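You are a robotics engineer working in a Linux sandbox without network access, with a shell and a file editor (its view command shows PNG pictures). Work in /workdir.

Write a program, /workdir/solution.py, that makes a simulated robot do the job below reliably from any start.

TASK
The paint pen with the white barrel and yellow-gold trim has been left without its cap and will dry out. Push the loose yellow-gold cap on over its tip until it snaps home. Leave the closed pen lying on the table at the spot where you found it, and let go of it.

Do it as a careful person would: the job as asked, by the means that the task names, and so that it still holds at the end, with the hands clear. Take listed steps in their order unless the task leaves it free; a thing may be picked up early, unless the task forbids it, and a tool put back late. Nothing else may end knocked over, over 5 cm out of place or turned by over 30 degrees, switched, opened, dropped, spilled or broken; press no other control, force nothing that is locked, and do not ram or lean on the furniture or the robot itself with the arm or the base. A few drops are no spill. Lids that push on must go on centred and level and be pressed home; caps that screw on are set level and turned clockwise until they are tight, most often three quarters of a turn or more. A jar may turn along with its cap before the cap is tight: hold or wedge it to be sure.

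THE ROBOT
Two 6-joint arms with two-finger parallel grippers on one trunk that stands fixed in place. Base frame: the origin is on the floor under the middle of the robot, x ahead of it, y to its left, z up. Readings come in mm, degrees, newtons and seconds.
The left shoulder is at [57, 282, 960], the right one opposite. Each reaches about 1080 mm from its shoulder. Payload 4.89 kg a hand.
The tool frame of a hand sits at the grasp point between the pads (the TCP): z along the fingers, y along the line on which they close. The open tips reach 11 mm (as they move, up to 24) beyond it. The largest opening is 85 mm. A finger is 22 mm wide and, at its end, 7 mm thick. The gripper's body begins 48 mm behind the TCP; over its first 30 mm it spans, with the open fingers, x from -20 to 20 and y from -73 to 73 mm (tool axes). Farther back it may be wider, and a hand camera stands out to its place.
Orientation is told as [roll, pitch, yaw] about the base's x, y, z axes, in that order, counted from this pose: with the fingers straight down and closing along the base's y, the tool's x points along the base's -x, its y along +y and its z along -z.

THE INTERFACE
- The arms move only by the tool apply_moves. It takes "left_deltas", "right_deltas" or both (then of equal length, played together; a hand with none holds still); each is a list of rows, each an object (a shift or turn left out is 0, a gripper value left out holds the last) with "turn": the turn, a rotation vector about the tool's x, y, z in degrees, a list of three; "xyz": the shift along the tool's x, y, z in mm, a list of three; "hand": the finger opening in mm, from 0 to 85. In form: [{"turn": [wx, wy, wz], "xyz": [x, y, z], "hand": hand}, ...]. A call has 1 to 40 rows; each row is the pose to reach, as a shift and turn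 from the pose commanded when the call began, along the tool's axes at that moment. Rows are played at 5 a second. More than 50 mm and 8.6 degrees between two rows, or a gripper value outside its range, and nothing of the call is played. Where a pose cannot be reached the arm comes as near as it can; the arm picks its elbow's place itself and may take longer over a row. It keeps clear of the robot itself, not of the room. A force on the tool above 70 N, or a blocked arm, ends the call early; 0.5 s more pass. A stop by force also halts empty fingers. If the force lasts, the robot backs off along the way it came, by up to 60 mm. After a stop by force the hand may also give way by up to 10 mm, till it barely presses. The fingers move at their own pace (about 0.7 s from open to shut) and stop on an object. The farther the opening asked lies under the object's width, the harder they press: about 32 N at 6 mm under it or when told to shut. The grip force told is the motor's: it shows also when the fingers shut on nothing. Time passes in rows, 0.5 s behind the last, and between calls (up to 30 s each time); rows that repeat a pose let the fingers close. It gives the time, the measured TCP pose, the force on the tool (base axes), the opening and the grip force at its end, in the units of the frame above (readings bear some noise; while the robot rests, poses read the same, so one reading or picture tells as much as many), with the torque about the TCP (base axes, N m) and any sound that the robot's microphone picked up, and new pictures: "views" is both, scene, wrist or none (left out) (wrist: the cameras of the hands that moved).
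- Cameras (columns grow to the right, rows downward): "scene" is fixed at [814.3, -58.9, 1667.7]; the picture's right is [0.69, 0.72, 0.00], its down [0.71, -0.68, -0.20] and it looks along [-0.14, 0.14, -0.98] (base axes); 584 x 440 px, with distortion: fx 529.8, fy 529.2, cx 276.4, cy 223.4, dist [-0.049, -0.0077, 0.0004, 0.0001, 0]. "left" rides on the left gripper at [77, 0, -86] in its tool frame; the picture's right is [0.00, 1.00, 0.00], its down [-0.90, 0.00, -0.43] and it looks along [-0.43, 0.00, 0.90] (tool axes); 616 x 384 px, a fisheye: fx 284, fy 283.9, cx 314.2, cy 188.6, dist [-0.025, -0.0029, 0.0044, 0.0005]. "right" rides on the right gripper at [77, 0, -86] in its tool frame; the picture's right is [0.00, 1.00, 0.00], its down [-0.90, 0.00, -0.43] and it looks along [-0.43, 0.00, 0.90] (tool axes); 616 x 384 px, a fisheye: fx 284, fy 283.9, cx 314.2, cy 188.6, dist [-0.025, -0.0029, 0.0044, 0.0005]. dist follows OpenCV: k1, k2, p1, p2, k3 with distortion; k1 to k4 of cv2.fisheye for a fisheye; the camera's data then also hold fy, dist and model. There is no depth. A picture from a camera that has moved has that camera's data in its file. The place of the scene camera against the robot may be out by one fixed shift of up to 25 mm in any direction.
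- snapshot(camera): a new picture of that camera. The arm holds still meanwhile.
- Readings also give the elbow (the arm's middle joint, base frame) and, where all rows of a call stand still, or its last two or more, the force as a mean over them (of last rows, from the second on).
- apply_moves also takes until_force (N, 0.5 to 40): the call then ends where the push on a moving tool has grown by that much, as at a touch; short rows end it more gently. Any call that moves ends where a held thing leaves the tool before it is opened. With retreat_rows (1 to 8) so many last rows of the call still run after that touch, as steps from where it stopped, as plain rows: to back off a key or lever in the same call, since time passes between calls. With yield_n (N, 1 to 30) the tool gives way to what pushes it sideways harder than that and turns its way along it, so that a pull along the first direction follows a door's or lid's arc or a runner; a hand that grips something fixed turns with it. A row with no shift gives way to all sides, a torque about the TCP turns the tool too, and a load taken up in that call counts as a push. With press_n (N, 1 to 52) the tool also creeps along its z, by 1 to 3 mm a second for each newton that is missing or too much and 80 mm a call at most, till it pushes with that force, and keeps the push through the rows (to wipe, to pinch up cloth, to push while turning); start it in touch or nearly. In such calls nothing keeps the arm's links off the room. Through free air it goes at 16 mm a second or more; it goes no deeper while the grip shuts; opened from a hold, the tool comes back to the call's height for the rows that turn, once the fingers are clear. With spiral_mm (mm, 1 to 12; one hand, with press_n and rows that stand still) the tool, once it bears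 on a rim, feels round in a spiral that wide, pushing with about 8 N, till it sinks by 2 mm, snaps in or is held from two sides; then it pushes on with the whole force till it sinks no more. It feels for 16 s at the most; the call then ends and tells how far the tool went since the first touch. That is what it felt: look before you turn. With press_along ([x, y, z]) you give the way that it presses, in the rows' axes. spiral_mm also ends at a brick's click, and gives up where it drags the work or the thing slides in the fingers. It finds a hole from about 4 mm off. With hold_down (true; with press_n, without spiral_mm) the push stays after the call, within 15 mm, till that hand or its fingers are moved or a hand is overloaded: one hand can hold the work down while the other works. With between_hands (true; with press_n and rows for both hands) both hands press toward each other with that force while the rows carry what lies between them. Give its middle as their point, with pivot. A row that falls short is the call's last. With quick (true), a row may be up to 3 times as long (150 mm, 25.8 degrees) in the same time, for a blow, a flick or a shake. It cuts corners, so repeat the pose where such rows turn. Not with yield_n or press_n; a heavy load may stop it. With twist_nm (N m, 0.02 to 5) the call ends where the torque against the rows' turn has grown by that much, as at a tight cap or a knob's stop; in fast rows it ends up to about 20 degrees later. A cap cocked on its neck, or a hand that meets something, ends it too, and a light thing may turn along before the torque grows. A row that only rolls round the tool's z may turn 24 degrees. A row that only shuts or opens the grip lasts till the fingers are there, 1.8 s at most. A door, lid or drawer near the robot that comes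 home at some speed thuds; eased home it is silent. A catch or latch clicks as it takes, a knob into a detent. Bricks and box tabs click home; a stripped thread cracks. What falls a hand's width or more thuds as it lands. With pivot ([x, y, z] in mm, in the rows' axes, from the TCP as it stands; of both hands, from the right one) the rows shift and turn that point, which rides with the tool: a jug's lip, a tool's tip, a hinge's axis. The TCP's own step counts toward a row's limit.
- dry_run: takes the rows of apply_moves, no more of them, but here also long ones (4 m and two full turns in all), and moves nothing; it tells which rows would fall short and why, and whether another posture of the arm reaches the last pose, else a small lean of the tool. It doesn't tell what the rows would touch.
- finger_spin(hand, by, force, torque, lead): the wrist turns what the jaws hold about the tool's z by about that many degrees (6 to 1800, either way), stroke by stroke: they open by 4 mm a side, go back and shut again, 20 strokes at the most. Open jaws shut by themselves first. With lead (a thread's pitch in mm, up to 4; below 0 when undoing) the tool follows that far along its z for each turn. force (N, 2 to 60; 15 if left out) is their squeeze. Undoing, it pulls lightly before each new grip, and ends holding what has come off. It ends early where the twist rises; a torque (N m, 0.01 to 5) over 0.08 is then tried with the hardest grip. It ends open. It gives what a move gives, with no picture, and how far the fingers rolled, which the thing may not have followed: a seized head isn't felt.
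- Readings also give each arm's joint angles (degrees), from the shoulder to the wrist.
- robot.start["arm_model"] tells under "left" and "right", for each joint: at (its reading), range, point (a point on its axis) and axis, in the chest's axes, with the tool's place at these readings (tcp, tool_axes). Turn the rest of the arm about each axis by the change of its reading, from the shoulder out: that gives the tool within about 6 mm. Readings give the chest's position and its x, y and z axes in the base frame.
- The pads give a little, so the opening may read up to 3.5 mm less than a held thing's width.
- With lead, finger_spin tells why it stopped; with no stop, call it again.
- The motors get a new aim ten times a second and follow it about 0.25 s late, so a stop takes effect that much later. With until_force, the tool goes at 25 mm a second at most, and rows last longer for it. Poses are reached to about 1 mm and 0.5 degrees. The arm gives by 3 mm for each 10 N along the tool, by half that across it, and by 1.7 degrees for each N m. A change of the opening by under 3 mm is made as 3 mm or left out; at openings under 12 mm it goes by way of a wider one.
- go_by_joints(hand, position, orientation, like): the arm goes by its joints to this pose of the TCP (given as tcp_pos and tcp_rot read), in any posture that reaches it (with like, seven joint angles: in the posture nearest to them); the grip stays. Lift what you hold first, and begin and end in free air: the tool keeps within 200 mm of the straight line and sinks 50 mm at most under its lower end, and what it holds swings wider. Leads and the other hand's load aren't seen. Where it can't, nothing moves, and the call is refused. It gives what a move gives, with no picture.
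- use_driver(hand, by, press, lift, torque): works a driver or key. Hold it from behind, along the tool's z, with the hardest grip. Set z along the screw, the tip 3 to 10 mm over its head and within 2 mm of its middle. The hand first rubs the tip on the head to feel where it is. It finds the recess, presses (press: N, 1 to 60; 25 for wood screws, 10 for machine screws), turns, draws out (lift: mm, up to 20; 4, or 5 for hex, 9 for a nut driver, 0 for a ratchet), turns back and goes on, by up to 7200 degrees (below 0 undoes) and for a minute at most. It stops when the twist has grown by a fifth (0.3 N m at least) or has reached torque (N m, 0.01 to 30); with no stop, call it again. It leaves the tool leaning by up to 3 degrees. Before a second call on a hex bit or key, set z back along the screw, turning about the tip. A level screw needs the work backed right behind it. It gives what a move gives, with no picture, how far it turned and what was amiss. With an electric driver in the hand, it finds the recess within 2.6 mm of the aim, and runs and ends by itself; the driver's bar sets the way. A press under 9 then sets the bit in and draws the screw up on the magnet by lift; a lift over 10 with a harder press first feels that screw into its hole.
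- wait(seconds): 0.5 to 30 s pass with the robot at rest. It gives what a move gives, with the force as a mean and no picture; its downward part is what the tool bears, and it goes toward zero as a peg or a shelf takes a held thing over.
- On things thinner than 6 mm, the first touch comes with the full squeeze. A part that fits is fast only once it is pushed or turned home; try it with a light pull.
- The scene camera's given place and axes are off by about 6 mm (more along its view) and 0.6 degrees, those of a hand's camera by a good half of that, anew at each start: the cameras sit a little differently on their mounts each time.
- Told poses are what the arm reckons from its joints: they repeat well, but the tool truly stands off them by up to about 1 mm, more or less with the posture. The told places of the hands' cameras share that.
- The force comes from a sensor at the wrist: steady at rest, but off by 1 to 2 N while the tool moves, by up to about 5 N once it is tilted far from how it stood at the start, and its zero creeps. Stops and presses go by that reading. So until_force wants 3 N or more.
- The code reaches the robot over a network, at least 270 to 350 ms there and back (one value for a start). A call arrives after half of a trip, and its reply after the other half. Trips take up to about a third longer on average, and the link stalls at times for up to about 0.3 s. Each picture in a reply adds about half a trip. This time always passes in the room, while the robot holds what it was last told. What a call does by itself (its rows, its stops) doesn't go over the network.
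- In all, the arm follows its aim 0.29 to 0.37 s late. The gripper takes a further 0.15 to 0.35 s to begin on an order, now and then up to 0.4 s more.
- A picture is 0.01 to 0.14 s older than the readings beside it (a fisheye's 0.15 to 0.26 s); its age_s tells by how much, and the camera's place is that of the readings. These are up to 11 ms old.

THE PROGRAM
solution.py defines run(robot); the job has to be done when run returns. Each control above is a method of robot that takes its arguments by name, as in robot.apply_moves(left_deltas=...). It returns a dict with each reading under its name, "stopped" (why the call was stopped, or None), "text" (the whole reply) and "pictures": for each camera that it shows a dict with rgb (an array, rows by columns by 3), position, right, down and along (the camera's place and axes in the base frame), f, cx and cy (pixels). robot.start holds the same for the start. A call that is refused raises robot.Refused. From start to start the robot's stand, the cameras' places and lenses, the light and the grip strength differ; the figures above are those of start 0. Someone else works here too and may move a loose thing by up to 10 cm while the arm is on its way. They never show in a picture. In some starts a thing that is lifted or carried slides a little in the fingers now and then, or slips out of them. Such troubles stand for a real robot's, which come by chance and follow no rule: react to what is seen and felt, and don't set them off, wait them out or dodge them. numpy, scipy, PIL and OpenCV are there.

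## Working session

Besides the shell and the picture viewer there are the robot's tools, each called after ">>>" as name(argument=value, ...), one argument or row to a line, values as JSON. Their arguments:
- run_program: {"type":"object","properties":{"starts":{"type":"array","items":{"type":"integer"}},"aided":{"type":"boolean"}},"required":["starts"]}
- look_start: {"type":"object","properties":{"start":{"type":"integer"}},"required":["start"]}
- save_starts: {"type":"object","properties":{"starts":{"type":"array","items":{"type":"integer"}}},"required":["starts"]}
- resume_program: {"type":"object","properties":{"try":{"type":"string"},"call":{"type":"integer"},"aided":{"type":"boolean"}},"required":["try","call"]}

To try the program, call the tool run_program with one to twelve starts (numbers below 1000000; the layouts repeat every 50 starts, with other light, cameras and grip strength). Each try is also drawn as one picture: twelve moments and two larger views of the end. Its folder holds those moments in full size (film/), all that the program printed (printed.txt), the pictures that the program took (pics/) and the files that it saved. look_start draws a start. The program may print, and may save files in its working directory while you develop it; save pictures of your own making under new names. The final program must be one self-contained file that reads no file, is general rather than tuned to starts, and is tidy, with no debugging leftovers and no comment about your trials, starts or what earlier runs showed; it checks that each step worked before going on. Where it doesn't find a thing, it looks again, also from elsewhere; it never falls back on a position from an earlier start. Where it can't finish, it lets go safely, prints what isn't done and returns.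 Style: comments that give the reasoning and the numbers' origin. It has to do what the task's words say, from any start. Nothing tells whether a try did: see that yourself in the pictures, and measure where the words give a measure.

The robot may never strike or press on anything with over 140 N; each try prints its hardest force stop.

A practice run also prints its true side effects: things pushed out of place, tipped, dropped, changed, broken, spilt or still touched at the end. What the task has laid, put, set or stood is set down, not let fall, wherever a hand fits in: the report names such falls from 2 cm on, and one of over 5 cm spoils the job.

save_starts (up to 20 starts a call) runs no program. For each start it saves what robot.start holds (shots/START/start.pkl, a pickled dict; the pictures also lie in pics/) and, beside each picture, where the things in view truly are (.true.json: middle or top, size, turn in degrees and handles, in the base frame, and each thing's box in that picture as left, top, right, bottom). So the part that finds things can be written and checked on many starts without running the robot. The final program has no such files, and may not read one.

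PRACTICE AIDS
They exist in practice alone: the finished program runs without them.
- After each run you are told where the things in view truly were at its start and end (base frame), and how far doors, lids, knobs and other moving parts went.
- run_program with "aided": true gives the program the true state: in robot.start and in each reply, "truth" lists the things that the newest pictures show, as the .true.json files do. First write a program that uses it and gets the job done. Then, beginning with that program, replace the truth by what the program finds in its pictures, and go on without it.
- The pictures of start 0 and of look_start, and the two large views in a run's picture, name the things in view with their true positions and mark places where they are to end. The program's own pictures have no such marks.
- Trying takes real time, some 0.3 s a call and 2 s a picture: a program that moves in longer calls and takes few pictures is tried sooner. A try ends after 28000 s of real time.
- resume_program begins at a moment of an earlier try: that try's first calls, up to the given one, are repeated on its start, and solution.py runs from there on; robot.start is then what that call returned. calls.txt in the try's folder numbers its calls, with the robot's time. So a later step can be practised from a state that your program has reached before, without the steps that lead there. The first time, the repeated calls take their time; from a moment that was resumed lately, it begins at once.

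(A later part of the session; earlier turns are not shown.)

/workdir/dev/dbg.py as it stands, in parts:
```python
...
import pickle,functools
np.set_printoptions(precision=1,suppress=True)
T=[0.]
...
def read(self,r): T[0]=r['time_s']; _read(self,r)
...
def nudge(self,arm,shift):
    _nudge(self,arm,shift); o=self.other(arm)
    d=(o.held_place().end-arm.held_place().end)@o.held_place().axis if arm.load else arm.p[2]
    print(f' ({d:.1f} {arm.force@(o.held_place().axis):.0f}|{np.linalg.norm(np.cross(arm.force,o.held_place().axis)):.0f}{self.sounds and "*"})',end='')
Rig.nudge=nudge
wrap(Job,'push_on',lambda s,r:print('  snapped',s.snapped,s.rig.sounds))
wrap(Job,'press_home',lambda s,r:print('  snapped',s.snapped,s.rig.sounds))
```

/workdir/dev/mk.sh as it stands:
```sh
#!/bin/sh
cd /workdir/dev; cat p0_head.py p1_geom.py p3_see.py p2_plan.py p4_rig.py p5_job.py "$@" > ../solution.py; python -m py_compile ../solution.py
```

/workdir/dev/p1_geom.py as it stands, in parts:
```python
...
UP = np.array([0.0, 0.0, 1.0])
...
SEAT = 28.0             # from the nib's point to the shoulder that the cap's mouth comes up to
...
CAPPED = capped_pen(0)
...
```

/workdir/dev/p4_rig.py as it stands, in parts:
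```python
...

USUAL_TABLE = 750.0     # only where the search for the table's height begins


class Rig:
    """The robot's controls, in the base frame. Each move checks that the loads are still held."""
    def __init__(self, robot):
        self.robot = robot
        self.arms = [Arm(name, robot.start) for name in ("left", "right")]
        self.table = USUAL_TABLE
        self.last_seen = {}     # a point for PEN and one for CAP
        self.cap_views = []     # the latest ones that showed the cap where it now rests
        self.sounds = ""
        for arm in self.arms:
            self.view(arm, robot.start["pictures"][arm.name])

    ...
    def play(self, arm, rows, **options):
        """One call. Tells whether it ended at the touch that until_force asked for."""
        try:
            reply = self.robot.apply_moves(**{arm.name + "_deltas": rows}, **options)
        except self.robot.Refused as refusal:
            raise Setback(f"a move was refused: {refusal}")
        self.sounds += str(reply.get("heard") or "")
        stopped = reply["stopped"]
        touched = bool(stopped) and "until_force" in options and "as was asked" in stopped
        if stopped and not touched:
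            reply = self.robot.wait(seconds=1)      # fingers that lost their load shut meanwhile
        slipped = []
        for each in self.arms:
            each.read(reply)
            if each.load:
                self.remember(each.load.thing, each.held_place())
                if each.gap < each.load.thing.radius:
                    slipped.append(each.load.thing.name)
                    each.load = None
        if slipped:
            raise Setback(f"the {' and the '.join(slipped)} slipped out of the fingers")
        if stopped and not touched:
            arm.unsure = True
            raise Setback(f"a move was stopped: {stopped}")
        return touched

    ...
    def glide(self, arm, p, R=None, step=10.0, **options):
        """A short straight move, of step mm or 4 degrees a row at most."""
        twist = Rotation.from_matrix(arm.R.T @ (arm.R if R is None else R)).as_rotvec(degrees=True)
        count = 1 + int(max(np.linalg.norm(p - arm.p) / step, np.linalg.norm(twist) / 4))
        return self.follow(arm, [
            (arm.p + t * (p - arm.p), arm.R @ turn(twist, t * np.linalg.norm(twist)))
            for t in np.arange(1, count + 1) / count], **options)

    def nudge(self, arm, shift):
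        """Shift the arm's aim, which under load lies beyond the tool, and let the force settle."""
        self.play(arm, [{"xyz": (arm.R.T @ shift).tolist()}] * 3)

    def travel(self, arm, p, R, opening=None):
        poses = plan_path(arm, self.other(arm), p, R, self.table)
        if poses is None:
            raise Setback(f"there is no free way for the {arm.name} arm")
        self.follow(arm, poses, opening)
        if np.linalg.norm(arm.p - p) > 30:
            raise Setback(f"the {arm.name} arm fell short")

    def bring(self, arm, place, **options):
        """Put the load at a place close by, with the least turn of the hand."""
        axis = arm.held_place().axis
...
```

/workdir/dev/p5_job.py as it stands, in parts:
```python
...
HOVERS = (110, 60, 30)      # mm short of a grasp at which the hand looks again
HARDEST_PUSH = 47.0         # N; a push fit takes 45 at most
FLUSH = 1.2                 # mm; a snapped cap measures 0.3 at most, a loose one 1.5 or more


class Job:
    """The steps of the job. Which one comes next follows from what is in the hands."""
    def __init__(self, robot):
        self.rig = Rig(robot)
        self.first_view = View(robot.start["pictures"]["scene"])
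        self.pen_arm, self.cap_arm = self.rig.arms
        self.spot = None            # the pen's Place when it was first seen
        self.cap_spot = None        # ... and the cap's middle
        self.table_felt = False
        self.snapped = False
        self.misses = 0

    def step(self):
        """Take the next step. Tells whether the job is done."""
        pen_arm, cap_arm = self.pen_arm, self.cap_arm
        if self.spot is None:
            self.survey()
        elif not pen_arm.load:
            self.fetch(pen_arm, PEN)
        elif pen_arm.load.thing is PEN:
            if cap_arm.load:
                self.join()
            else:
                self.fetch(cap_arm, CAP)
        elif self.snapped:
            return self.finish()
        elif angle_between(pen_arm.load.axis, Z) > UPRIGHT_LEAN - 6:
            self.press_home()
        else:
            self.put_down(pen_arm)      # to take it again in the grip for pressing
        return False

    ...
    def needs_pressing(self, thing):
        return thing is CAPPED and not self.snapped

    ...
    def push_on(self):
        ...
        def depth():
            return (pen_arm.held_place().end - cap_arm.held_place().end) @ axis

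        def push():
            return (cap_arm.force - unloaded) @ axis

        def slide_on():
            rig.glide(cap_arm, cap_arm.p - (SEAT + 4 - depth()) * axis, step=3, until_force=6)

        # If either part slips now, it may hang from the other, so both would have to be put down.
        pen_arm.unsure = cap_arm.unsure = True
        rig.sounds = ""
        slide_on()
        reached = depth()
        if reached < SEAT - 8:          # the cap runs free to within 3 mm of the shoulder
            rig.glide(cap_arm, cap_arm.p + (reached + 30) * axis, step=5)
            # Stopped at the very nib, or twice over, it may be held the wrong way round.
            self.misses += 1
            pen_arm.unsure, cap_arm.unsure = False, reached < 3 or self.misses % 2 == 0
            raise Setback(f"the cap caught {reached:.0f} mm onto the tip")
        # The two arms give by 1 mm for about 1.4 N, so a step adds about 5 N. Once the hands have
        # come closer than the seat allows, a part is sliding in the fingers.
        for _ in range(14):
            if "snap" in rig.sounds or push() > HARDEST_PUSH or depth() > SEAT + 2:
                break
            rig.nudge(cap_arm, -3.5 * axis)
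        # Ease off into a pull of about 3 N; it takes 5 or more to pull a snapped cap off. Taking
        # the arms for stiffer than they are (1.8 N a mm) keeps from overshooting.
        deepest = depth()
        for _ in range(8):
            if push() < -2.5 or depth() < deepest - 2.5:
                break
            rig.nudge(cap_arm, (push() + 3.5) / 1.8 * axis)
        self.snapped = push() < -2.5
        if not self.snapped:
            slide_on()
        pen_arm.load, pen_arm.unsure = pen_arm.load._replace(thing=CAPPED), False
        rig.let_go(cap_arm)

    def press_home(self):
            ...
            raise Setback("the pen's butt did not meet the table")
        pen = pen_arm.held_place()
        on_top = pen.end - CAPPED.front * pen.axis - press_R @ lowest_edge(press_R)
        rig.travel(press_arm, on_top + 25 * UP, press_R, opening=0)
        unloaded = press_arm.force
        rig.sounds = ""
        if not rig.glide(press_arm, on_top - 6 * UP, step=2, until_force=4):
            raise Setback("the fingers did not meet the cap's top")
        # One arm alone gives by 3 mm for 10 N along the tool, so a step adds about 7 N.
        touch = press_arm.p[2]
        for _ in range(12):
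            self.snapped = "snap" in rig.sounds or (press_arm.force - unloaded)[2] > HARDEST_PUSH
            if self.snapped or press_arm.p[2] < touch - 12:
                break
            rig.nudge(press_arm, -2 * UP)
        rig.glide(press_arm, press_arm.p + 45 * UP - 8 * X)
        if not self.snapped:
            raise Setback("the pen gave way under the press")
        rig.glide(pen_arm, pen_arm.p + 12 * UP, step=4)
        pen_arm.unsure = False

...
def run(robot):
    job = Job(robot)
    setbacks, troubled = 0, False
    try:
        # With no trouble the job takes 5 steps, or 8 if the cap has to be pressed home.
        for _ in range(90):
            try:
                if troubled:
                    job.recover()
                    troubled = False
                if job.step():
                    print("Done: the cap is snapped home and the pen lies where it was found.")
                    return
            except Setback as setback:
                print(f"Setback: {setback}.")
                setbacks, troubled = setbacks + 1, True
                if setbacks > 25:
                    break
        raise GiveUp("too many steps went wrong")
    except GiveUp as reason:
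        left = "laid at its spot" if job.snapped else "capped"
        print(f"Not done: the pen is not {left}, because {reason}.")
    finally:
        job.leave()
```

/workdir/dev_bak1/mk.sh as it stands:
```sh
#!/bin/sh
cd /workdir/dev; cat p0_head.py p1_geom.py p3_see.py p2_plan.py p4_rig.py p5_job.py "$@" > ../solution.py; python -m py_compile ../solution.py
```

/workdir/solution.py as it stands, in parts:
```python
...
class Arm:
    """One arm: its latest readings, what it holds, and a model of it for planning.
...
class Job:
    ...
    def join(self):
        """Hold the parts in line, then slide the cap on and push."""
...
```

```bash
cd /workdir/dev; cp -r /workdir/dev /workdir/dev_bak2; python - <<'EOF'
import re
p='p4_rig.py'; s=open(p).read()
s=s.replace('''        self.sounds = ""
''','''        self.snapped = False    # whether the cap is known to be home
''')
s=s.replace('''        self.sounds += str(reply.get("heard") or "")
''','''        self.snapped |= "snap" in str(reply.get("heard"))
''')
s=s.replace('''    def nudge(self, arm, shift):
        """Shift the arm's aim, which under load lies beyond the tool, and let the force settle."""
        self.play(arm, [{"xyz": (arm.R.T @ shift).tolist()}] * 3)
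''','''    def nudge(self, arm, shift):
        """Shift the arm's aim, which under load lies beyond the tool, and let the force settle."""
        self.play(arm, [{"xyz": (arm.R.T @ shift).tolist()}] * 3)

    def push_until_snap(self, arm, direction, unloaded, gives_way):
        """Push ever harder, by 5 N a step. Tells whether that was enough to have the cap home."""
        for _ in range(14):
            if self.snapped or (unloaded - arm.force) @ direction > HARDEST_PUSH:
                return True
            if gives_way():
                break
            self.nudge(arm, 5 / STIFFNESS * direction)
        return False
''')
s=s.replace('''USUAL_TABLE = 750.0     # only where the search for the table's height begins
''','''USUAL_TABLE = 750.0     # only where the search for the table's height begins
STIFFNESS = 1.4         # N for each mm that the aim of a blocked arm goes on, as measured
HARDEST_PUSH = 47.0     # N; a push fit takes 45 at most
''')
open(p,'w').write(s)

p='p5_job.py'; s=open(p).read()
s=s.replace('''HARDEST_PUSH = 47.0         # N; a push fit takes 45 at most
FLUSH = 1.2                 # mm; a snapped cap measures 0.3 at most, a loose one 1.5 or more
''','''FLUSH = 1.2                 # mm; a snapped cap measures 0.6 at most, a loose one 1.5 or more
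''')
s=s.replace('''        self.snapped = False
        self.misses = 0
''','''        self.misses = 0
''')
s=s.replace('''        rig.sounds = ""
''','')
s=s.replace('''        # The two arms give by 1 mm for about 1.4 N, so a step adds about 5 N. Once the hands have
        # come closer than the seat allows, a part is sliding in the fingers.
        for _ in range(14):
            if "snap" in rig.sounds or push() > HARDEST_PUSH or depth() > SEAT + 2:
                break
            rig.nudge(cap_arm, -3.5 * axis)
''','''        # Once the hands have come closer than the seat allows, a part is sliding in the fingers.
        rig.push_until_snap(cap_arm, -axis, unloaded, lambda: depth() > SEAT + 2)
''')
s=s.replace('''        # the arms for stiffer than they are (1.8 N a mm) keeps from overshooting.
''','''        # the arms for a third stiffer than they are keeps from overshooting.
''')
s=s.replace("(push() + 3.5) / 1.8 * axis","(push() + 3.5) / (1.3 * STIFFNESS) * axis")
s=s.replace('''        # One arm alone gives by 3 mm for 10 N along the tool, so a step adds about 7 N.
        touch = press_arm.p[2]
        for _ in range(12):
            self.snapped = "snap" in rig.sounds or (press_arm.force - unloaded)[2] > HARDEST_PUSH
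            if self.snapped or press_arm.p[2] < touch - 12:
                break
            rig.nudge(press_arm, -2 * UP)
        rig.glide(press_arm, press_arm.p + 45 * UP - 8 * X)
''','''        # The cap has 2 mm to go. If the fingers sink much farther, they are sliding off it.
        floor = press_arm.p[2] - 8
        rig.snapped = rig.push_until_snap(press_arm, -UP, unloaded, lambda: press_arm.p[2] < floor)
        rig.nudge(press_arm, (press_arm.force - unloaded)[2] / STIFFNESS * UP)
        rig.glide(press_arm, press_arm.p + 30 * UP - 8 * X)
''')
s=s.replace("elif self.snapped:","elif self.rig.snapped:").replace("thing is CAPPED and not self.snapped","thing is CAPPED and not self.rig.snapped")
s=s.replace("self.snapped","rig.snapped").replace("job.snapped","job.rig.snapped")
open(p,'w').write(s)

p='dbg.py'; s=open(p).read()
s=s.replace('{self.sounds and "*"}','{"*"*self.snapped}').replace("s.snapped,s.rig.sounds","s.rig.snapped")
open(p,'w').write(s)
EOF
grep -n "snapped\|sounds" p*.py dbg.py inj.py
cat > inj2.py <<'EOF'


# ---- development only: make the two-handed push too weak, so that the cap has to be pressed home
_pus=Rig.push_until_snap
MODE=[0]
def pus(self,arm,direction,unloaded,gives_way):
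    if abs(direction[2])<0.9:
        if WEAK=='weak': return False
        return _pus(self,arm,direction,unloaded,gives_way)
    return _pus(self,arm,direction,unloaded,gives_way)
Rig.push_until_snap=pus
_po=Job.push_on
def po(self):
    _po(self)
    if WEAK=='forget' and not MODE[0]: MODE[0]=1; self.rig.snapped=False
Job.push_on=po
EOF
echo "WEAK='weak'" > cfg2.py; ./mk.sh dbg.py cfg2.py inj2.py
```

```text
p4_rig.py:17:        self.snapped = False    # whether the cap is known to be home
p4_rig.py:53:        self.snapped |= "snap" in str(reply.get("heard"))
p4_rig.py:99:            if self.snapped or (unloaded - arm.force) @ direction > HARDEST_PUSH:
p5_job.py:4:FLUSH = 1.2                 # mm; a snapped cap measures 0.6 at most, a loose one 1.5 or more
p5_job.py:31:        elif self.rig.snapped:
p5_job.py:50:        return thing is CAPPED and not self.rig.snapped
p5_job.py:132:            rig.snapped = False
p5_job.py:287:        rig.snapped = seen.thing is CAPPED and seen.view.cap_gap(seen.place) < FLUSH
p5_job.py:288:        if not rig.snapped:
p5_job.py:362:        # Ease off into a pull of about 3 N; it takes 5 or more to pull a snapped cap off. Taking
p5_job.py:369:        rig.snapped = push() < -2.5
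p5_job.py:370:        if not rig.snapped:
p5_job.py:398:        rig.snapped = rig.push_until_snap(press_arm, -UP, unloaded, lambda: press_arm.p[2] < floor)
p5_job.py:401:        if not rig.snapped:
p5_job.py:434:                    print("Done: the cap is snapped home and the pen lies where it was found.")
p5_job.py:443:        left = "laid at its spot" if job.rig.snapped else "capped"
dbg.py:36:    print(f' ({d:.1f} {arm.force@(o.held_place().axis):.0f}|{np.linalg.norm(np.cross(arm.force,o.held_place().axis)):.0f}{"*"*self.snapped})',end='')
dbg.py:38:wrap(Job,'push_on',lambda s,r:print('  snapped',s.rig.snapped))
dbg.py:39:wrap(Job,'press_home',lambda s,r:print('  snapped',s.rig.snapped))
```

>>> run_program(
  starts=[0,3,4,7,11,22],
  aided=true,
)

```text
start 0: the program crashed; ended at 1290 s after 613 calls; force stops 0; side effects: gold marker/cap on the floor; gold marker was pushed out of place; picture: runs/015_start0/film.png
truly, at the start (base frame, mm): paint pen middle [871.0, 113.0, 766.0], turned -1.0 degrees; pen cap middle [880.0, -99.0, 777.0], turned -90.0 degrees
truly, at the end (base frame, mm): paint pen middle [815.0, 32.0, 766.0], turned -153.0 degrees; brayer middle [1045.0, -81.0, 771.0], turned 86.0 degrees; brayer roller middle [1050.0, -15.0, 775.0], turned to 0.3 degrees (shut 0.0, open 360.0); canvas panel middle [1090.0, -270.0, 762.0], turned -90.0 degrees; clock stamp middle [1160.0, -80.0, 773.0], turned -97.0 degrees; gear stamp middle [1165.0, -5.0, 773.0], turned -86.0 degrees
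truly, parts that move: brayer roller turns from 0 (shut) to 360 (open) degrees: 0.3 at the start, 0.3 to 0.3 on the way, 0.3 at the end; sepia ink pad lid turns from 0 (shut) to 170 (open) degrees: -0 at the start, -0 to -0 on the way, -0 at the end; heat tool switch slides from 0 (shut) to 12 (open) mm: 0 at the start, 0 to 0 on the way, 0 at the end
ress_home
    load [60.5  0.2 -4.7] 115.3 gap 12.7 table 760.9
Setback: there is no free way for the right arm.
[1095] recover
[1095] put_down left
[1110] fetch left pen
    at [874.3 -95.3 767.4] [  0. 100.   0.] 0.61 cost 1.4 True lean 115 roll 3 skew 0 table 760.9
    load [61.7  0.  -6.4] 115.4 gap 12.7 table 760.9
[1136] press_home
    load [60.7  0.4 -5. ] 115.2 gap 12.7 table 760.9
Setback: there is no free way for the right arm.
[1148] recover
[1148] put_down left
[1163] fetch left pen
    at [875.1 -93.9 767.4] [ -2. 100.   0.] 0.61 cost 1.4 True lean 115 roll 3 skew 0 table 760.9
    load [61.   0.1 -5.9] 115.2 gap 12.7 table 760.9
[1188] press_home
    load [60.2  0.6 -4.8] 115.5 gap 12.7 table 760.9
Setback: there is no free way for the right arm.
[1201] recover
[1201] put_down left
[1215] fetch left pen
    at [873.6 -94.1 767.4] [ -1. 100.   0.] 0.61 cost 1.4 True lean 115 roll 3 skew 0 table 760.9
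    load [61.5 -0.  -5.3] 114.8 gap 12.7 table 760.9
[1241] press_home
    load [60.9 -0.1 -3.1] 114.1 gap 12.7 table 760.9
[1271] put_back left
[1271] put_down left
Traceback (most recent call last):
  File "solution.py", line 1331, in run
    if job.step():
       ~~~~~~~~^^
  File "solution.py", line 932, in step
    self.press_home()
    ~~~~~~~~~~~~~~~^^
  File "solution.py", line 1356, in g
    r=f(self,*a,**k)
  File "solution.py", line 1356, in g
    r=f(self,*a,**k)
  File "solution.py", line 1296, in press_home
    rig.snapped = rig.push_until_snap(press_arm, -UP, unloaded, lambda: press_arm.p[2] < floor)
                  ~~~~~~~~~~~~~~~~~~~^^^^^^^^^^^^^^^^^^^^^^^^^^^^^^^^^^^^^^^^^^^^^^^^^^^^^^^^^^
  File "solution.py", line 1394, in pus
    return _pus(self,arm,direction,unloaded,gives_way)
  File "solution.py", line 853, in push_until_snap
    self.nudge(arm, 5 / STIFFNESS * direction)
    ~~~~~~~~~~^^^^^^^^^^^^^^^^^^^^^^^^^^^^^^^^
  File "solution.py", line 1380, in nudge
    print(f' ({d:.1f} {arm.force@(o.held_place().axis):.0f}|{np.linalg.norm(np.cross(arm.force,o.held_place().axis)):.0f}{"*"*self.snapped})',end='')
                                                                                                                          ~~~^~~~~~~~~~~~~
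TypeError: can't multiply sequence by non-int of type 'numpy.bool'

start 3: the program crashed; ended at 189 s after 86 calls; force stops 0; side effects: none; picture: runs/015_start3/film.png
truly, at the start (base frame, mm): paint pen middle [921.0, 113.0, 766.0], turned -1.0 degrees; pen cap middle [930.0, -99.0, 777.0], turned -90.0 degrees
truly, at the end (base frame, mm): paint pen middle [923.0, 112.0, 766.0], turned 179.0 degrees; pen cap middle [923.0, 167.0, 766.0], turned -3.0 degrees
truly, parts that move: brayer roller turns from 0 (shut) to 360 (open) degrees: 0.3 at the start, 0.3 to 0.3 on the way, 0.3 at the end; sepia ink pad lid turns from 0 (shut) to 170 (open) degrees: -0 at the start, -0 to -0 on the way, -0 at the end; heat tool switch slides from 0 (shut) to 12 (open) mm: 0 at the start, 0 to 0 on the way, 0 at the end
[0] survey
    spot [920.8 113.5 766.3] [  0.4 100.    0. ] table 759.8
[4] fetch left pen
    at [921.5 111.9 764.3] [  1.4 100.    0. ] 0.7 cost 0.1 True lean 95 roll 3 skew 0 table 757.8
    load [65.4  0.  17.1] 95.0 gap 12.9 table 760.5
[31] fetch right cap
    at [928.5 -98.2 778. ] [   0.    0. -100.] 0.72 cost 0.0 True lean 35 roll 0 skew 0 table 760.5
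    load [14.2  0.3 36. ] 34.8 gap 16.1 table 760.5
[54] join
    tri pen 2.5mm 0.4deg 0.47;    tri cap 2.2mm 2.8deg 0.80
    tri pen 0.5mm 0.1deg 0.47;    tri cap 0.5mm 0.2deg 0.76
 (23.1 2|2) (21.6 2|2)  snapped False
[91] put_down left
[101] fetch left pen
    at [959.5  41.9 767. ] [-86.4 -50.4   0. ] 0.57 cost 1.6 True lean 115 roll -5 skew 0 table 760.5
    load [60.6 -0.2 -5.1] 115.7 gap 12.9 table 760.5
[136] press_home
    load [59.7 -0.2 -3.9] 115.5 gap 12.9 table 760.5
[166] put_back left
Traceback (most recent call last):
  File "solution.py", line 1331, in run
    if job.step():
       ~~~~~~~~^^
  File "solution.py", line 932, in step
    self.press_home()
    ~~~~~~~~~~~~~~~^^
  File "solution.py", line 1356, in g
    r=f(self,*a,**k)
  File "solution.py", line 1356, in g
    r=f(self,*a,**k)
  File "solution.py", line 1296, in press_home
    rig.snapped = rig.push_until_snap(press_arm, -UP, unloaded, lambda: press_arm.p[2] < floor)
                  ~~~~~~~~~~~~~~~~~~~^^^^^^^^^^^^^^^^^^^^^^^^^^^^^^^^^^^^^^^^^^^^^^^^^^^^^^^^^^
  File "solution.py", line 1394, in pus
    return _pus(self,arm,direction,unloaded,gives_way)
  File "solution.py", line 853, in push_until_snap
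    self.nudge(arm, 5 / STIFFNESS * direction)
    ~~~~~~~~~~^^^^^^^^^^^^^^^^^^^^^^^^^^^^^^^^
  File "solution.py", line 1380, in nudge
    print(f' ({d:.1f} {arm.force@(o.held_place().axis):.0f}|{np.linalg.norm(np.cross(arm.force,o.held_place().axis)):.0f}{"*"*self.snapped})',end='')
                                                                                                                          ~~~^~~~~~~~~~~~~
TypeError: can't multiply sequence by non-int of type 'numpy.bool'

start 4: the program crashed; ended at 180 s after 85 calls; force stops 0; side effects: gold marker was pushed out of place; picture: runs/015_start4/film.png
truly, at the start (base frame, mm): paint pen middle [921.0, 63.0, 766.0], turned -1.0 degrees
truly, at the end (base frame, mm): paint pen middle [909.0, -77.0, 766.0], turned -114.0 degrees; pen cap middle [850.0, -46.0, 766.0], turned -128.0 degrees
truly, parts that move: brayer roller turns from 0 (shut) to 360 (open) degrees: 0.3 at the start, 0.3 to 0.3 on the way, 0.3 at the end; sepia ink pad lid turns from 0 (shut) to 170 (open) degrees: -0 at the start, -0 to -0 on the way, -0 at the end; heat tool switch slides from 0 (shut) to 12 (open) mm: 0 at the start, 0 to 0 on the way, 0 at the end
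[0] survey
    spot [921.9  62.6 769.3] [  0.5 100.    0. ] table 762.8
[4] fetch left pen
    at [921.5  61.4 765.6] [  1.2 100.    0. ] 0.69 cost 0.4 True lean 95 roll 5 skew 0 table 759.1
    load [65.3 -0.4 17.7] 94.4 gap 12.8 table 760.5
[30] fetch right cap
    at [ 926.6 -149.1  778. ] [   0.    0. -100.] 0.74 cost 0.0 True lean 35 roll 0 skew 0 table 760.5
    load [14.4 -0.2 35.9] 35.1 gap 16.0 table 760.5
[52] join
    tri pen 2.5mm 0.5deg 0.50;    tri cap 2.5mm 2.5deg 0.86
    tri pen 0.4mm 0.1deg 0.50;    tri cap 1.0mm 2.3deg 0.88
 (23.2 1|2) (22.4 1|2)  snapped False
[89] put_down left
[99] fetch left pen
    at [931.8  -6.7 767. ] [-25.8 -96.6   0. ] 0.5 cost 6.1 True lean 115 roll -13 skew 15 table 760.5
    load [62.  -4.5 -1. ] 114.5 gap 12.4 table 760.5
[135] press_home
    load [61.2 -5.4  0.4] 113.5 gap 12.4 table 760.5
[166] put_back left
Traceback (most recent call last):
  File "solution.py", line 1331, in run
    if job.step():
       ~~~~~~~~^^
  File "solution.py", line 932, in step
    self.press_home()
    ~~~~~~~~~~~~~~~^^
  File "solution.py", line 1356, in g
    r=f(self,*a,**k)
  File "solution.py", line 1356, in g
    r=f(self,*a,**k)
  File "solution.py", line 1296, in press_home
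    rig.snapped = rig.push_until_snap(press_arm, -UP, unloaded, lambda: press_arm.p[2] < floor)
                  ~~~~~~~~~~~~~~~~~~~^^^^^^^^^^^^^^^^^^^^^^^^^^^^^^^^^^^^^^^^^^^^^^^^^^^^^^^^^^
  File "solution.py", line 1394, in pus
    return _pus(self,arm,direction,unloaded,gives_way)
  File "solution.py", line 853, in push_until_snap
    self.nudge(arm, 5 / STIFFNESS * direction)
    ~~~~~~~~~~^^^^^^^^^^^^^^^^^^^^^^^^^^^^^^^^
  File "solution.py", line 1380, in nudge
    print(f' ({d:.1f} {arm.force@(o.held_place().axis):.0f}|{np.linalg.norm(np.cross(arm.force,o.held_place().axis)):.0f}{"*"*self.snapped})',end='')
                                                                                                                          ~~~^~~~~~~~~~~~~
TypeError: can't multiply sequence by non-int of type 'numpy.bool'

start 7: the program crashed; ended at 190 s after 92 calls; force stops 0; side effects: none; picture: runs/015_start7/film.png
truly, at the start (base frame, mm): paint pen middle [971.0, 113.0, 766.0], turned -1.0 degrees; pen cap middle [980.0, -99.0, 777.0], turned -90.0 degrees
truly, at the end (base frame, mm): paint pen middle [973.0, 111.0, 766.0], turned -180.0 degrees; pen cap middle [971.0, 166.0, 766.0], turned 0.0 degrees
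truly, parts that move: brayer roller turns from 0 (shut) to 360 (open) degrees: 0.3 at the start, 0.3 to 0.3 on the way, 0.3 at the end; sepia ink pad lid turns from 0 (shut) to 170 (open) degrees: -0 at the start, -0 to -0 on the way, -0 at the end
[0] survey
    spot [969.9 111.3 768.6] [  1.3 100.    0. ] table 762.1
[4] fetch left pen
    at [971.  111.7 764.4] [  2.2 100.    0. ] 0.64 cost 1.4 True lean 100 roll 10 skew 0 table 757.9
    load [65.5 -0.  14.7] 99.0 gap 12.9 table 759.0
[31] fetch right cap
    at [980.4 -98.9 776.5] [   0.    0. -100.] 0.77 cost 0.0 True lean 35 roll 0 skew 0 table 759.0
    load [14.  -1.  35.8] 35.1 gap 16.1 table 759.0
[52] join
    tri pen 2.4mm 0.3deg 0.45;    tri cap 0.6mm 0.9deg 0.83
    tri pen 0.2mm 0.1deg 0.46;    tri cap 0.4mm 0.3deg 0.84
    tri pen 0.2mm 0.1deg 0.46;    tri cap 0.6mm 0.4deg 0.82
    tri pen 0.3mm 0.2deg 0.46;    tri cap 0.6mm 0.8deg 0.84
 (23.0 1|1) (21.5 2|1)  snapped False
[95] put_down left
[105] fetch left pen
    at [971.4  42.4 765.5] [-85.8 -51.3   0. ] 0.57 cost 1.9 True lean 115 roll -8 skew 0 table 759.0
    load [61.6  0.3 -3.9] 114.7 gap 12.9 table 759.0
[138] press_home
    load [60.7  0.5 -2.7] 114.7 gap 12.9 table 759.0
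[167] put_back left
Traceback (most recent call last):
  File "solution.py", line 1331, in run
    if job.step():
       ~~~~~~~~^^
  File "solution.py", line 932, in step
    self.press_home()
    ~~~~~~~~~~~~~~~^^
  File "solution.py", line 1356, in g
    r=f(self,*a,**k)
  File "solution.py", line 1356, in g
    r=f(self,*a,**k)
  File "solution.py", line 1296, in press_home
    rig.snapped = rig.push_until_snap(press_arm, -UP, unloaded, lambda: press_arm.p[2] < floor)
                  ~~~~~~~~~~~~~~~~~~~^^^^^^^^^^^^^^^^^^^^^^^^^^^^^^^^^^^^^^^^^^^^^^^^^^^^^^^^^^
  File "solution.py", line 1394, in pus
    return _pus(self,arm,direction,unloaded,gives_way)
  File "solution.py", line 853, in push_until_snap
    self.nudge(arm, 5 / STIFFNESS * direction)
    ~~~~~~~~~~^^^^^^^^^^^^^^^^^^^^^^^^^^^^^^^^
  File "solution.py", line 1380, in nudge
    print(f' ({d:.1f} {arm.force@(o.held_place().axis):.0f}|{np.linalg.norm(np.cross(arm.force,o.held_place().axis)):.0f}{"*"*self.snapped})',end='')
                                                                                                                          ~~~^~~~~~~~~~~~~
TypeError: can't multiply sequence by non-int of type 'numpy.bool'

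start 11: the program ran to its end; ended at 1498 s after 706 calls; force stops 0; side effects: none; picture: runs/015_start11/film.png
truly, at the start (base frame, mm): paint pen middle [871.0, 163.0, 766.0], turned -1.0 degrees; pen cap middle [880.0, -49.0, 777.0], turned -90.0 degrees
truly, at the end (base frame, mm): paint pen middle [871.0, 161.0, 766.0], turned -180.0 degrees; pen cap middle [869.0, 217.0, 766.0], turned 2.0 degrees
truly, parts that move: brayer roller turns from 0 (shut) to 360 (open) degrees: 0.3 at the start, 0.3 to 0.3 on the way, 0.3 at the end; sepia ink pad lid turns from 0 (shut) to 170 (open) degrees: -0 at the start, -0 to -0 on the way, -0 at the end; heat tool switch slides from 0 (shut) to 12 (open) mm: 0 at the start, 0 to 0 on the way, 0 at the end
 0.6 -4.2] 115.2 gap 12.9 table 760.3
Setback: there is no free way for the right arm.
[1107] recover
[1107] put_down left
[1121] fetch left pen
    at [874.1 -92.8 766.8] [ -3.1 100.    0. ] 0.64 cost 1.4 True lean 115 roll 3 skew 0 table 760.3
    load [61.9 -0.3 -6.4] 115.1 gap 12.9 table 760.3
[1147] press_home
    load [60.4  0.4 -4.4] 115.1 gap 12.9 table 760.3
Setback: there is no free way for the right arm.
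[1160] recover
[1160] put_down left
[1174] fetch left pen
    at [873.6 -94.1 766.8] [ -2.7 100.    0. ] 0.63 cost 1.4 True lean 115 roll 3 skew 0 table 760.3
    load [61.3 -0.3 -6.9] 115.4 gap 12.9 table 760.3
[1200] press_home
    load [60.1  0.  -4.9] 115.3 gap 12.9 table 760.3
Setback: there is no free way for the right arm.
[1212] recover
[1212] put_down left
[1227] fetch left pen
    at [874.5 -93.2 766.8] [  0.1 100.    0. ] 0.63 cost 1.4 True lean 115 roll 3 skew 0 table 760.3
    load [61.4 -0.2 -5.8] 115.1 gap 12.9 table 760.3
[1253] press_home
    load [59.8  0.5 -4.1] 115.2 gap 12.9 table 760.3
Setback: there is no free way for the right arm.
[1266] recover
[1266] put_down left
[1280] fetch left pen
    at [875.  -92.6 766.8] [  0.9 100.    0. ] 0.62 cost 1.4 True lean 115 roll 3 skew 0 table 760.3
    load [61.1 -0.1 -6.3] 115.4 gap 12.9 table 760.3
[1306] press_home
    load [59.6  0.6 -4.6] 115.4 gap 12.9 table 760.3
Setback: there is no free way for the right arm.
[1318] recover
[1318] put_down left
[1333] fetch left pen
    at [873.5 -93.8 766.8] [ -2.5 100.    0. ] 0.62 cost 1.4 True lean 115 roll 3 skew 0 table 760.3
    load [61.1 -0.5 -5.7] 115.0 gap 12.9 table 760.3
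[1359] press_home
    load [59.4 -0.  -3.9] 114.7 gap 12.9 table 760.3
Setback: there is no free way for the right arm.
[1372] recover
[1372] put_down left
[1386] fetch left pen
    at [874.2 -93.  766.8] [  0.3 100.    0. ] 0.63 cost 1.4 True lean 115 roll 3 skew 0 table 760.3
    load [61.  -0.4 -6.5] 115.5 gap 12.9 table 760.3
[1412] press_home
    load [59.7  0.2 -5. ] 115.5 gap 12.9 table 760.3
Setback: there is no free way for the right arm.
[1425] recover
[1425] put_down left
[1439] fetch left pen
    at [874.7 -93.8 766.8] [  0.4 100.    0. ] 0.63 cost 1.4 True lean 115 roll 3 skew 0 table 760.3
    load [61.9  0.3 -5.6] 115.0 gap 12.9 table 760.3
[1465] press_home
    load [60.5  0.4 -4.4] 115.0 gap 12.9 table 760.3
Setback: there is no free way for the right arm.
Not done: the pen is not capped, because too many steps went wrong.
[1478] put_back left

start 22: the program crashed; ended at 190 s after 86 calls; force stops 0; side effects: none; picture: runs/015_start22/film.png
truly, at the start (base frame, mm): paint pen middle [971.0, 113.0, 766.0], turned -1.0 degrees
truly, at the end (base frame, mm): paint pen middle [972.0, 111.0, 766.0], turned 179.0 degrees
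truly, parts that move: brayer roller turns from 0 (shut) to 360 (open) degrees: 0.3 at the start, 0.3 to 0.3 on the way, 0.3 at the end; sepia ink pad lid turns from 0 (shut) to 170 (open) degrees: -0 at the start, -0 to -0 on the way, -0 at the end
[0] survey
    spot [969.3 112.2 766.5] [  0.8 100.    0. ] table 760.0
[5] fetch left pen
    at [971.5 111.2 763.4] [  1.4 100.    0. ] 0.66 cost 1.4 True lean 100 roll 10 skew 0 table 756.9
    load [64.6 -0.1 14.4] 99.3 gap 12.8 table 759.2
[33] fetch right cap
    at [980.2 -99.1 776.7] [   0.    0. -100.] 0.76 cost 0.0 True lean 35 roll 0 skew 0 table 759.2
    load [15.4 -0.1 34.8] 35.6 gap 15.9 table 759.2
[55] join
    tri pen 2.8mm 0.5deg 0.45;    tri cap 1.1mm 2.3deg 0.83
    tri pen 0.2mm 0.1deg 0.46;    tri cap 0.4mm 0.8deg 0.84
 (23.3 1|3) (21.8 1|2)  snapped False
[93] put_down left
[103] fetch left pen
    at [969.1  42.5 765.7] [-85.7 -51.5   0. ] 0.56 cost 1.8 True lean 115 roll -5 skew 0 table 759.2
    load [60.5 -1.3 -5.9] 115.8 gap 12.8 table 759.2
[137] press_home
    load [59.8 -0.6 -4.3] 115.7 gap 12.8 table 759.2
[168] put_back left
Traceback (most recent call last):
  File "solution.py", line 1331, in run
    if job.step():
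       ~~~~~~~~^^
  File "solution.py", line 932, in step
    self.press_home()
    ~~~~~~~~~~~~~~~^^
  File "solution.py", line 1356, in g
    r=f(self,*a,**k)
  File "solution.py", line 1356, in g
    r=f(self,*a,**k)
  File "solution.py", line 1296, in press_home
    rig.snapped = rig.push_until_snap(press_arm, -UP, unloaded, lambda: press_arm.p[2] < floor)
                  ~~~~~~~~~~~~~~~~~~~^^^^^^^^^^^^^^^^^^^^^^^^^^^^^^^^^^^^^^^^^^^^^^^^^^^^^^^^^^
  File "solution.py", line 1394, in pus
    return _pus(self,arm,direction,unloaded,gives_way)
  File "solution.py", line 853, in push_until_snap
    self.nudge(arm, 5 / STIFFNESS * direction)
    ~~~~~~~~~~^^^^^^^^^^^^^^^^^^^^^^^^^^^^^^^^
  File "solution.py", line 1380, in nudge
    print(f' ({d:.1f} {arm.force@(o.held_place().axis):.0f}|{np.linalg.norm(np.cross(arm.force,o.held_place().axis)):.0f}{"*"*self.snapped})',end='')
                                                                                                                          ~~~^~~~~~~~~~~~~
TypeError: can't multiply sequence by non-int of type 'numpy.bool'
```

```bash
cd /workdir; cut -c1-200 runs/015_start0/printed.txt | head -30; tail -22 runs/015_start0/calls.txt; tail -16 runs/015_start4/calls.txt
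```

```text
[0] survey
    spot [868.3 112.6 769.5] [ -0.1 100.    0. ] table 763.0
[4] fetch left pen
    at [872.  112.7 766. ] [  0.9 100.    0. ] 0.65 cost 0.0 True lean 90 roll 0 skew 0 table 759.5
    load [65.2 -0.3 20.6] 89.6 gap 12.5 table 760.9
[30] fetch right cap
    at [877.1 -99.8 778.4] [   0.    0. -100.] 0.72 cost 0.0 True lean 35 roll 0 skew 0 table 760.9
    load [14.  -0.9 36.8] 35.4 gap 16.0 table 760.9
[54] join
    tri pen 0.9mm 0.3deg 0.47;    tri cap 1.4mm 1.4deg 0.84
    tri pen 0.2mm 0.1deg 0.46;    tri cap 0.4mm 0.4deg 0.85
 (23.8 -3|2) (22.0 -3|2)  snapped False
[91] put_down left
[100] fetch left pen
    at [910.3  39.2 767.4] [-49.  -87.2   0. ] 0.52 cost 1.7 True lean 115 roll -5 skew 0 table 760.9
    load [60.7 -1.1 -5.5] 116.0 gap 12.7 table 760.9
[136] press_home
    load [60.  -0.5 -3.1] 115.1 gap 12.7 table 760.9
Setback: there is no free way for the right arm.
[154] recover
[154] put_down left
[168] fetch left pen
    at [875.2 -92.8 767.4] [ -1.1 100.    0. ] 0.6 cost 1.4 True lean 115 roll 3 skew 0 table 760.9
    load [61.  -0.  -5.9] 115.3 gap 12.7 table 760.9
[194] press_home
    load [60.2  0.5 -4. ] 114.9 gap 12.7 table 760.9
Setback: there is no free way for the right arm.
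[207] recover
[207] put_down left
[221] fetch left pen
592 1235.7 s apply_moves
593 1236.9 s apply_moves
594 1238.8 s apply_moves
595 1240.6 s apply_moves
596 1240.9 s snapshot
597 1246.6 s apply_moves
598 1248.6 s apply_moves
599 1249.0 s snapshot
600 1250.4 s apply_moves
601 1253.1 s apply_moves
602 1258.6 s apply_moves
603 1261.4 s apply_moves
604 1265.6 s apply_moves
605 1267.2 s apply_moves
606 1269.4 s apply_moves
607 1271.2 s apply_moves
608 1275.3 s apply_moves
609 1277.1 s wait
610 1279.1 s apply_moves
611 1280.9 s apply_moves
612 1286.3 s apply_moves
613 1290.0 s apply_moves
70 140.7 s apply_moves
71 141.9 s apply_moves
72 142.2 s snapshot
73 143.7 s apply_moves
74 146.7 s apply_moves
75 152.0 s apply_moves
76 156.0 s apply_moves
77 157.6 s apply_moves
78 159.8 s apply_moves
79 161.5 s apply_moves
80 165.5 s apply_moves
81 170.4 s apply_moves
82 172.2 s wait
83 174.2 s apply_moves
84 175.9 s apply_moves
85 179.5 s apply_moves
```

View /workdir/runs/015_start0/film.png

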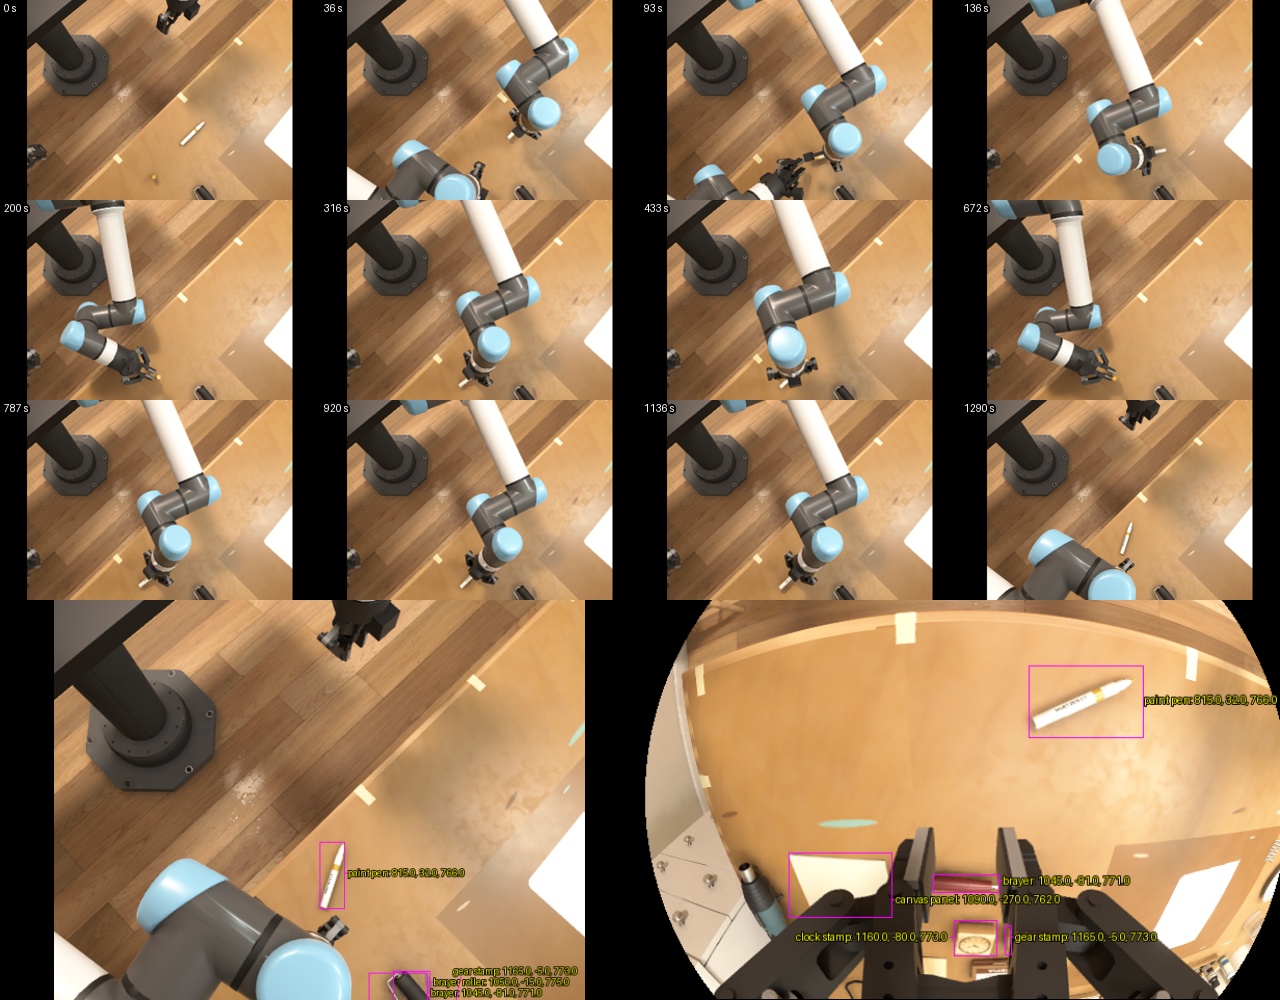

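View /workdir/runs/015_start4/film.png

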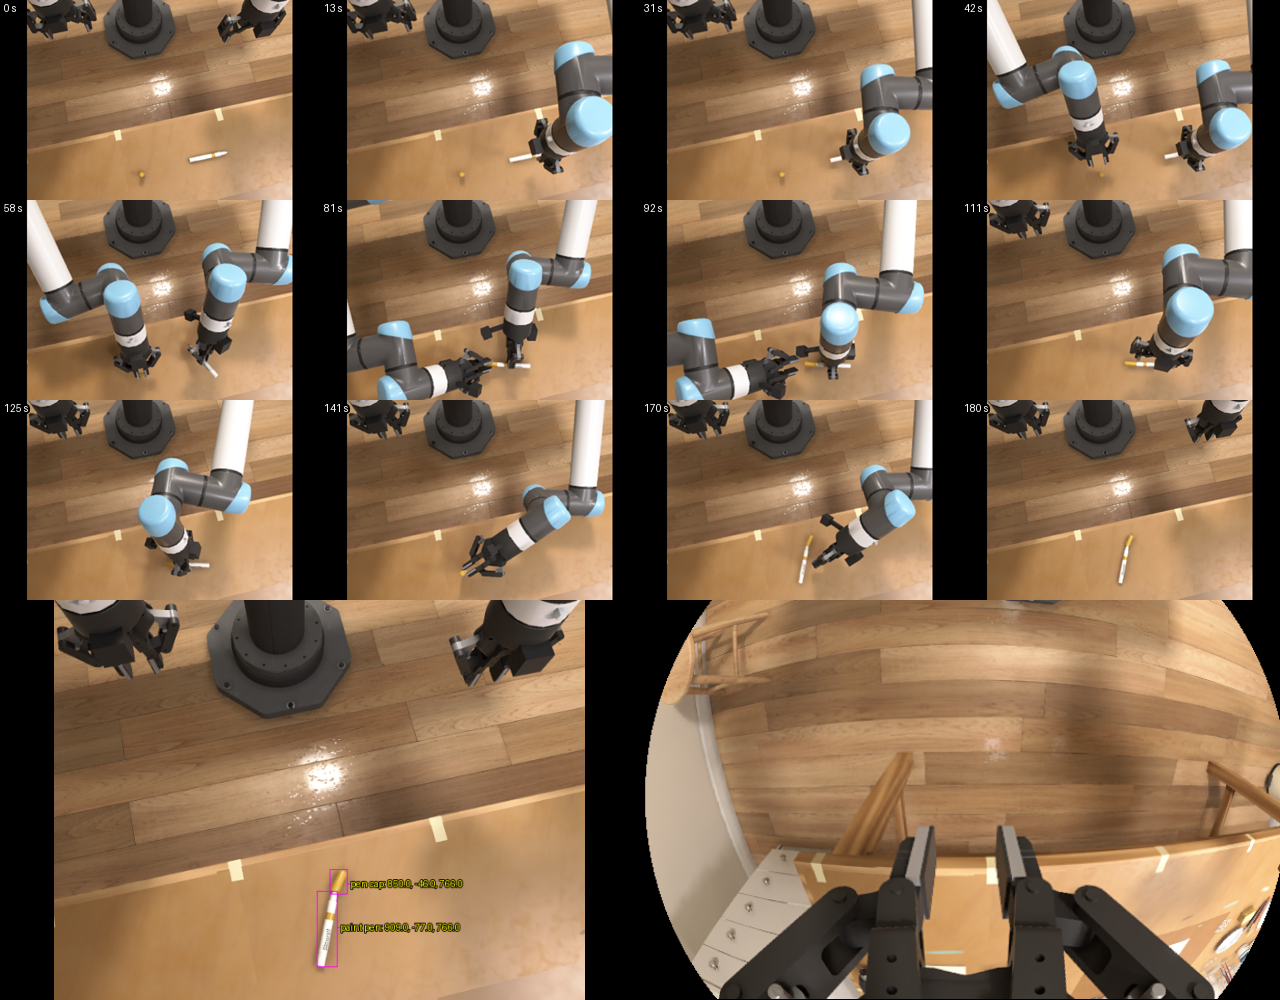

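```bash
cd /workdir/dev; sed -i 's/{"\*"\*self.snapped}/{"*"*bool(self.snapped)}/' dbg.py; cat > inj3.py <<'EOF'


# ---- development only: go on pushing after the snap, to learn what the grips hold
GF={}
_read3=Arm.read
def read3(self,r): GF[self.name]=r[self.name+'_grip_force']; _read3(self,r)
Arm.read=read3
def pus(self,arm,direction,unloaded,gives_way):
    print('GRIP',GF)
    for _ in range(18):
        if (unloaded-arm.force)@direction>56 or gives_way(): break
        self.nudge(arm,5/STIFFNESS*direction)
    print()
    raise SystemExit
Rig.push_until_snap=pus
Job.leave=lambda s:None
_run=run
def run(robot):
    try: _run(robot)
    except SystemExit: pass
EOF
./mk.sh dbg.py inj3.py; sed -i 's/^np.set_printoptions/np.set_printoptions/' dbg.py; cat >> ../solution.py <<'EOF'
import builtins
_p=builtins.print
def print(*a,**k):
    s=' '.join(map(str,a))
    if s.startswith((' (','GRIP','Setback','Not')) or not a: _p(*a,**k)
EOF
```

```text
(no output)
```

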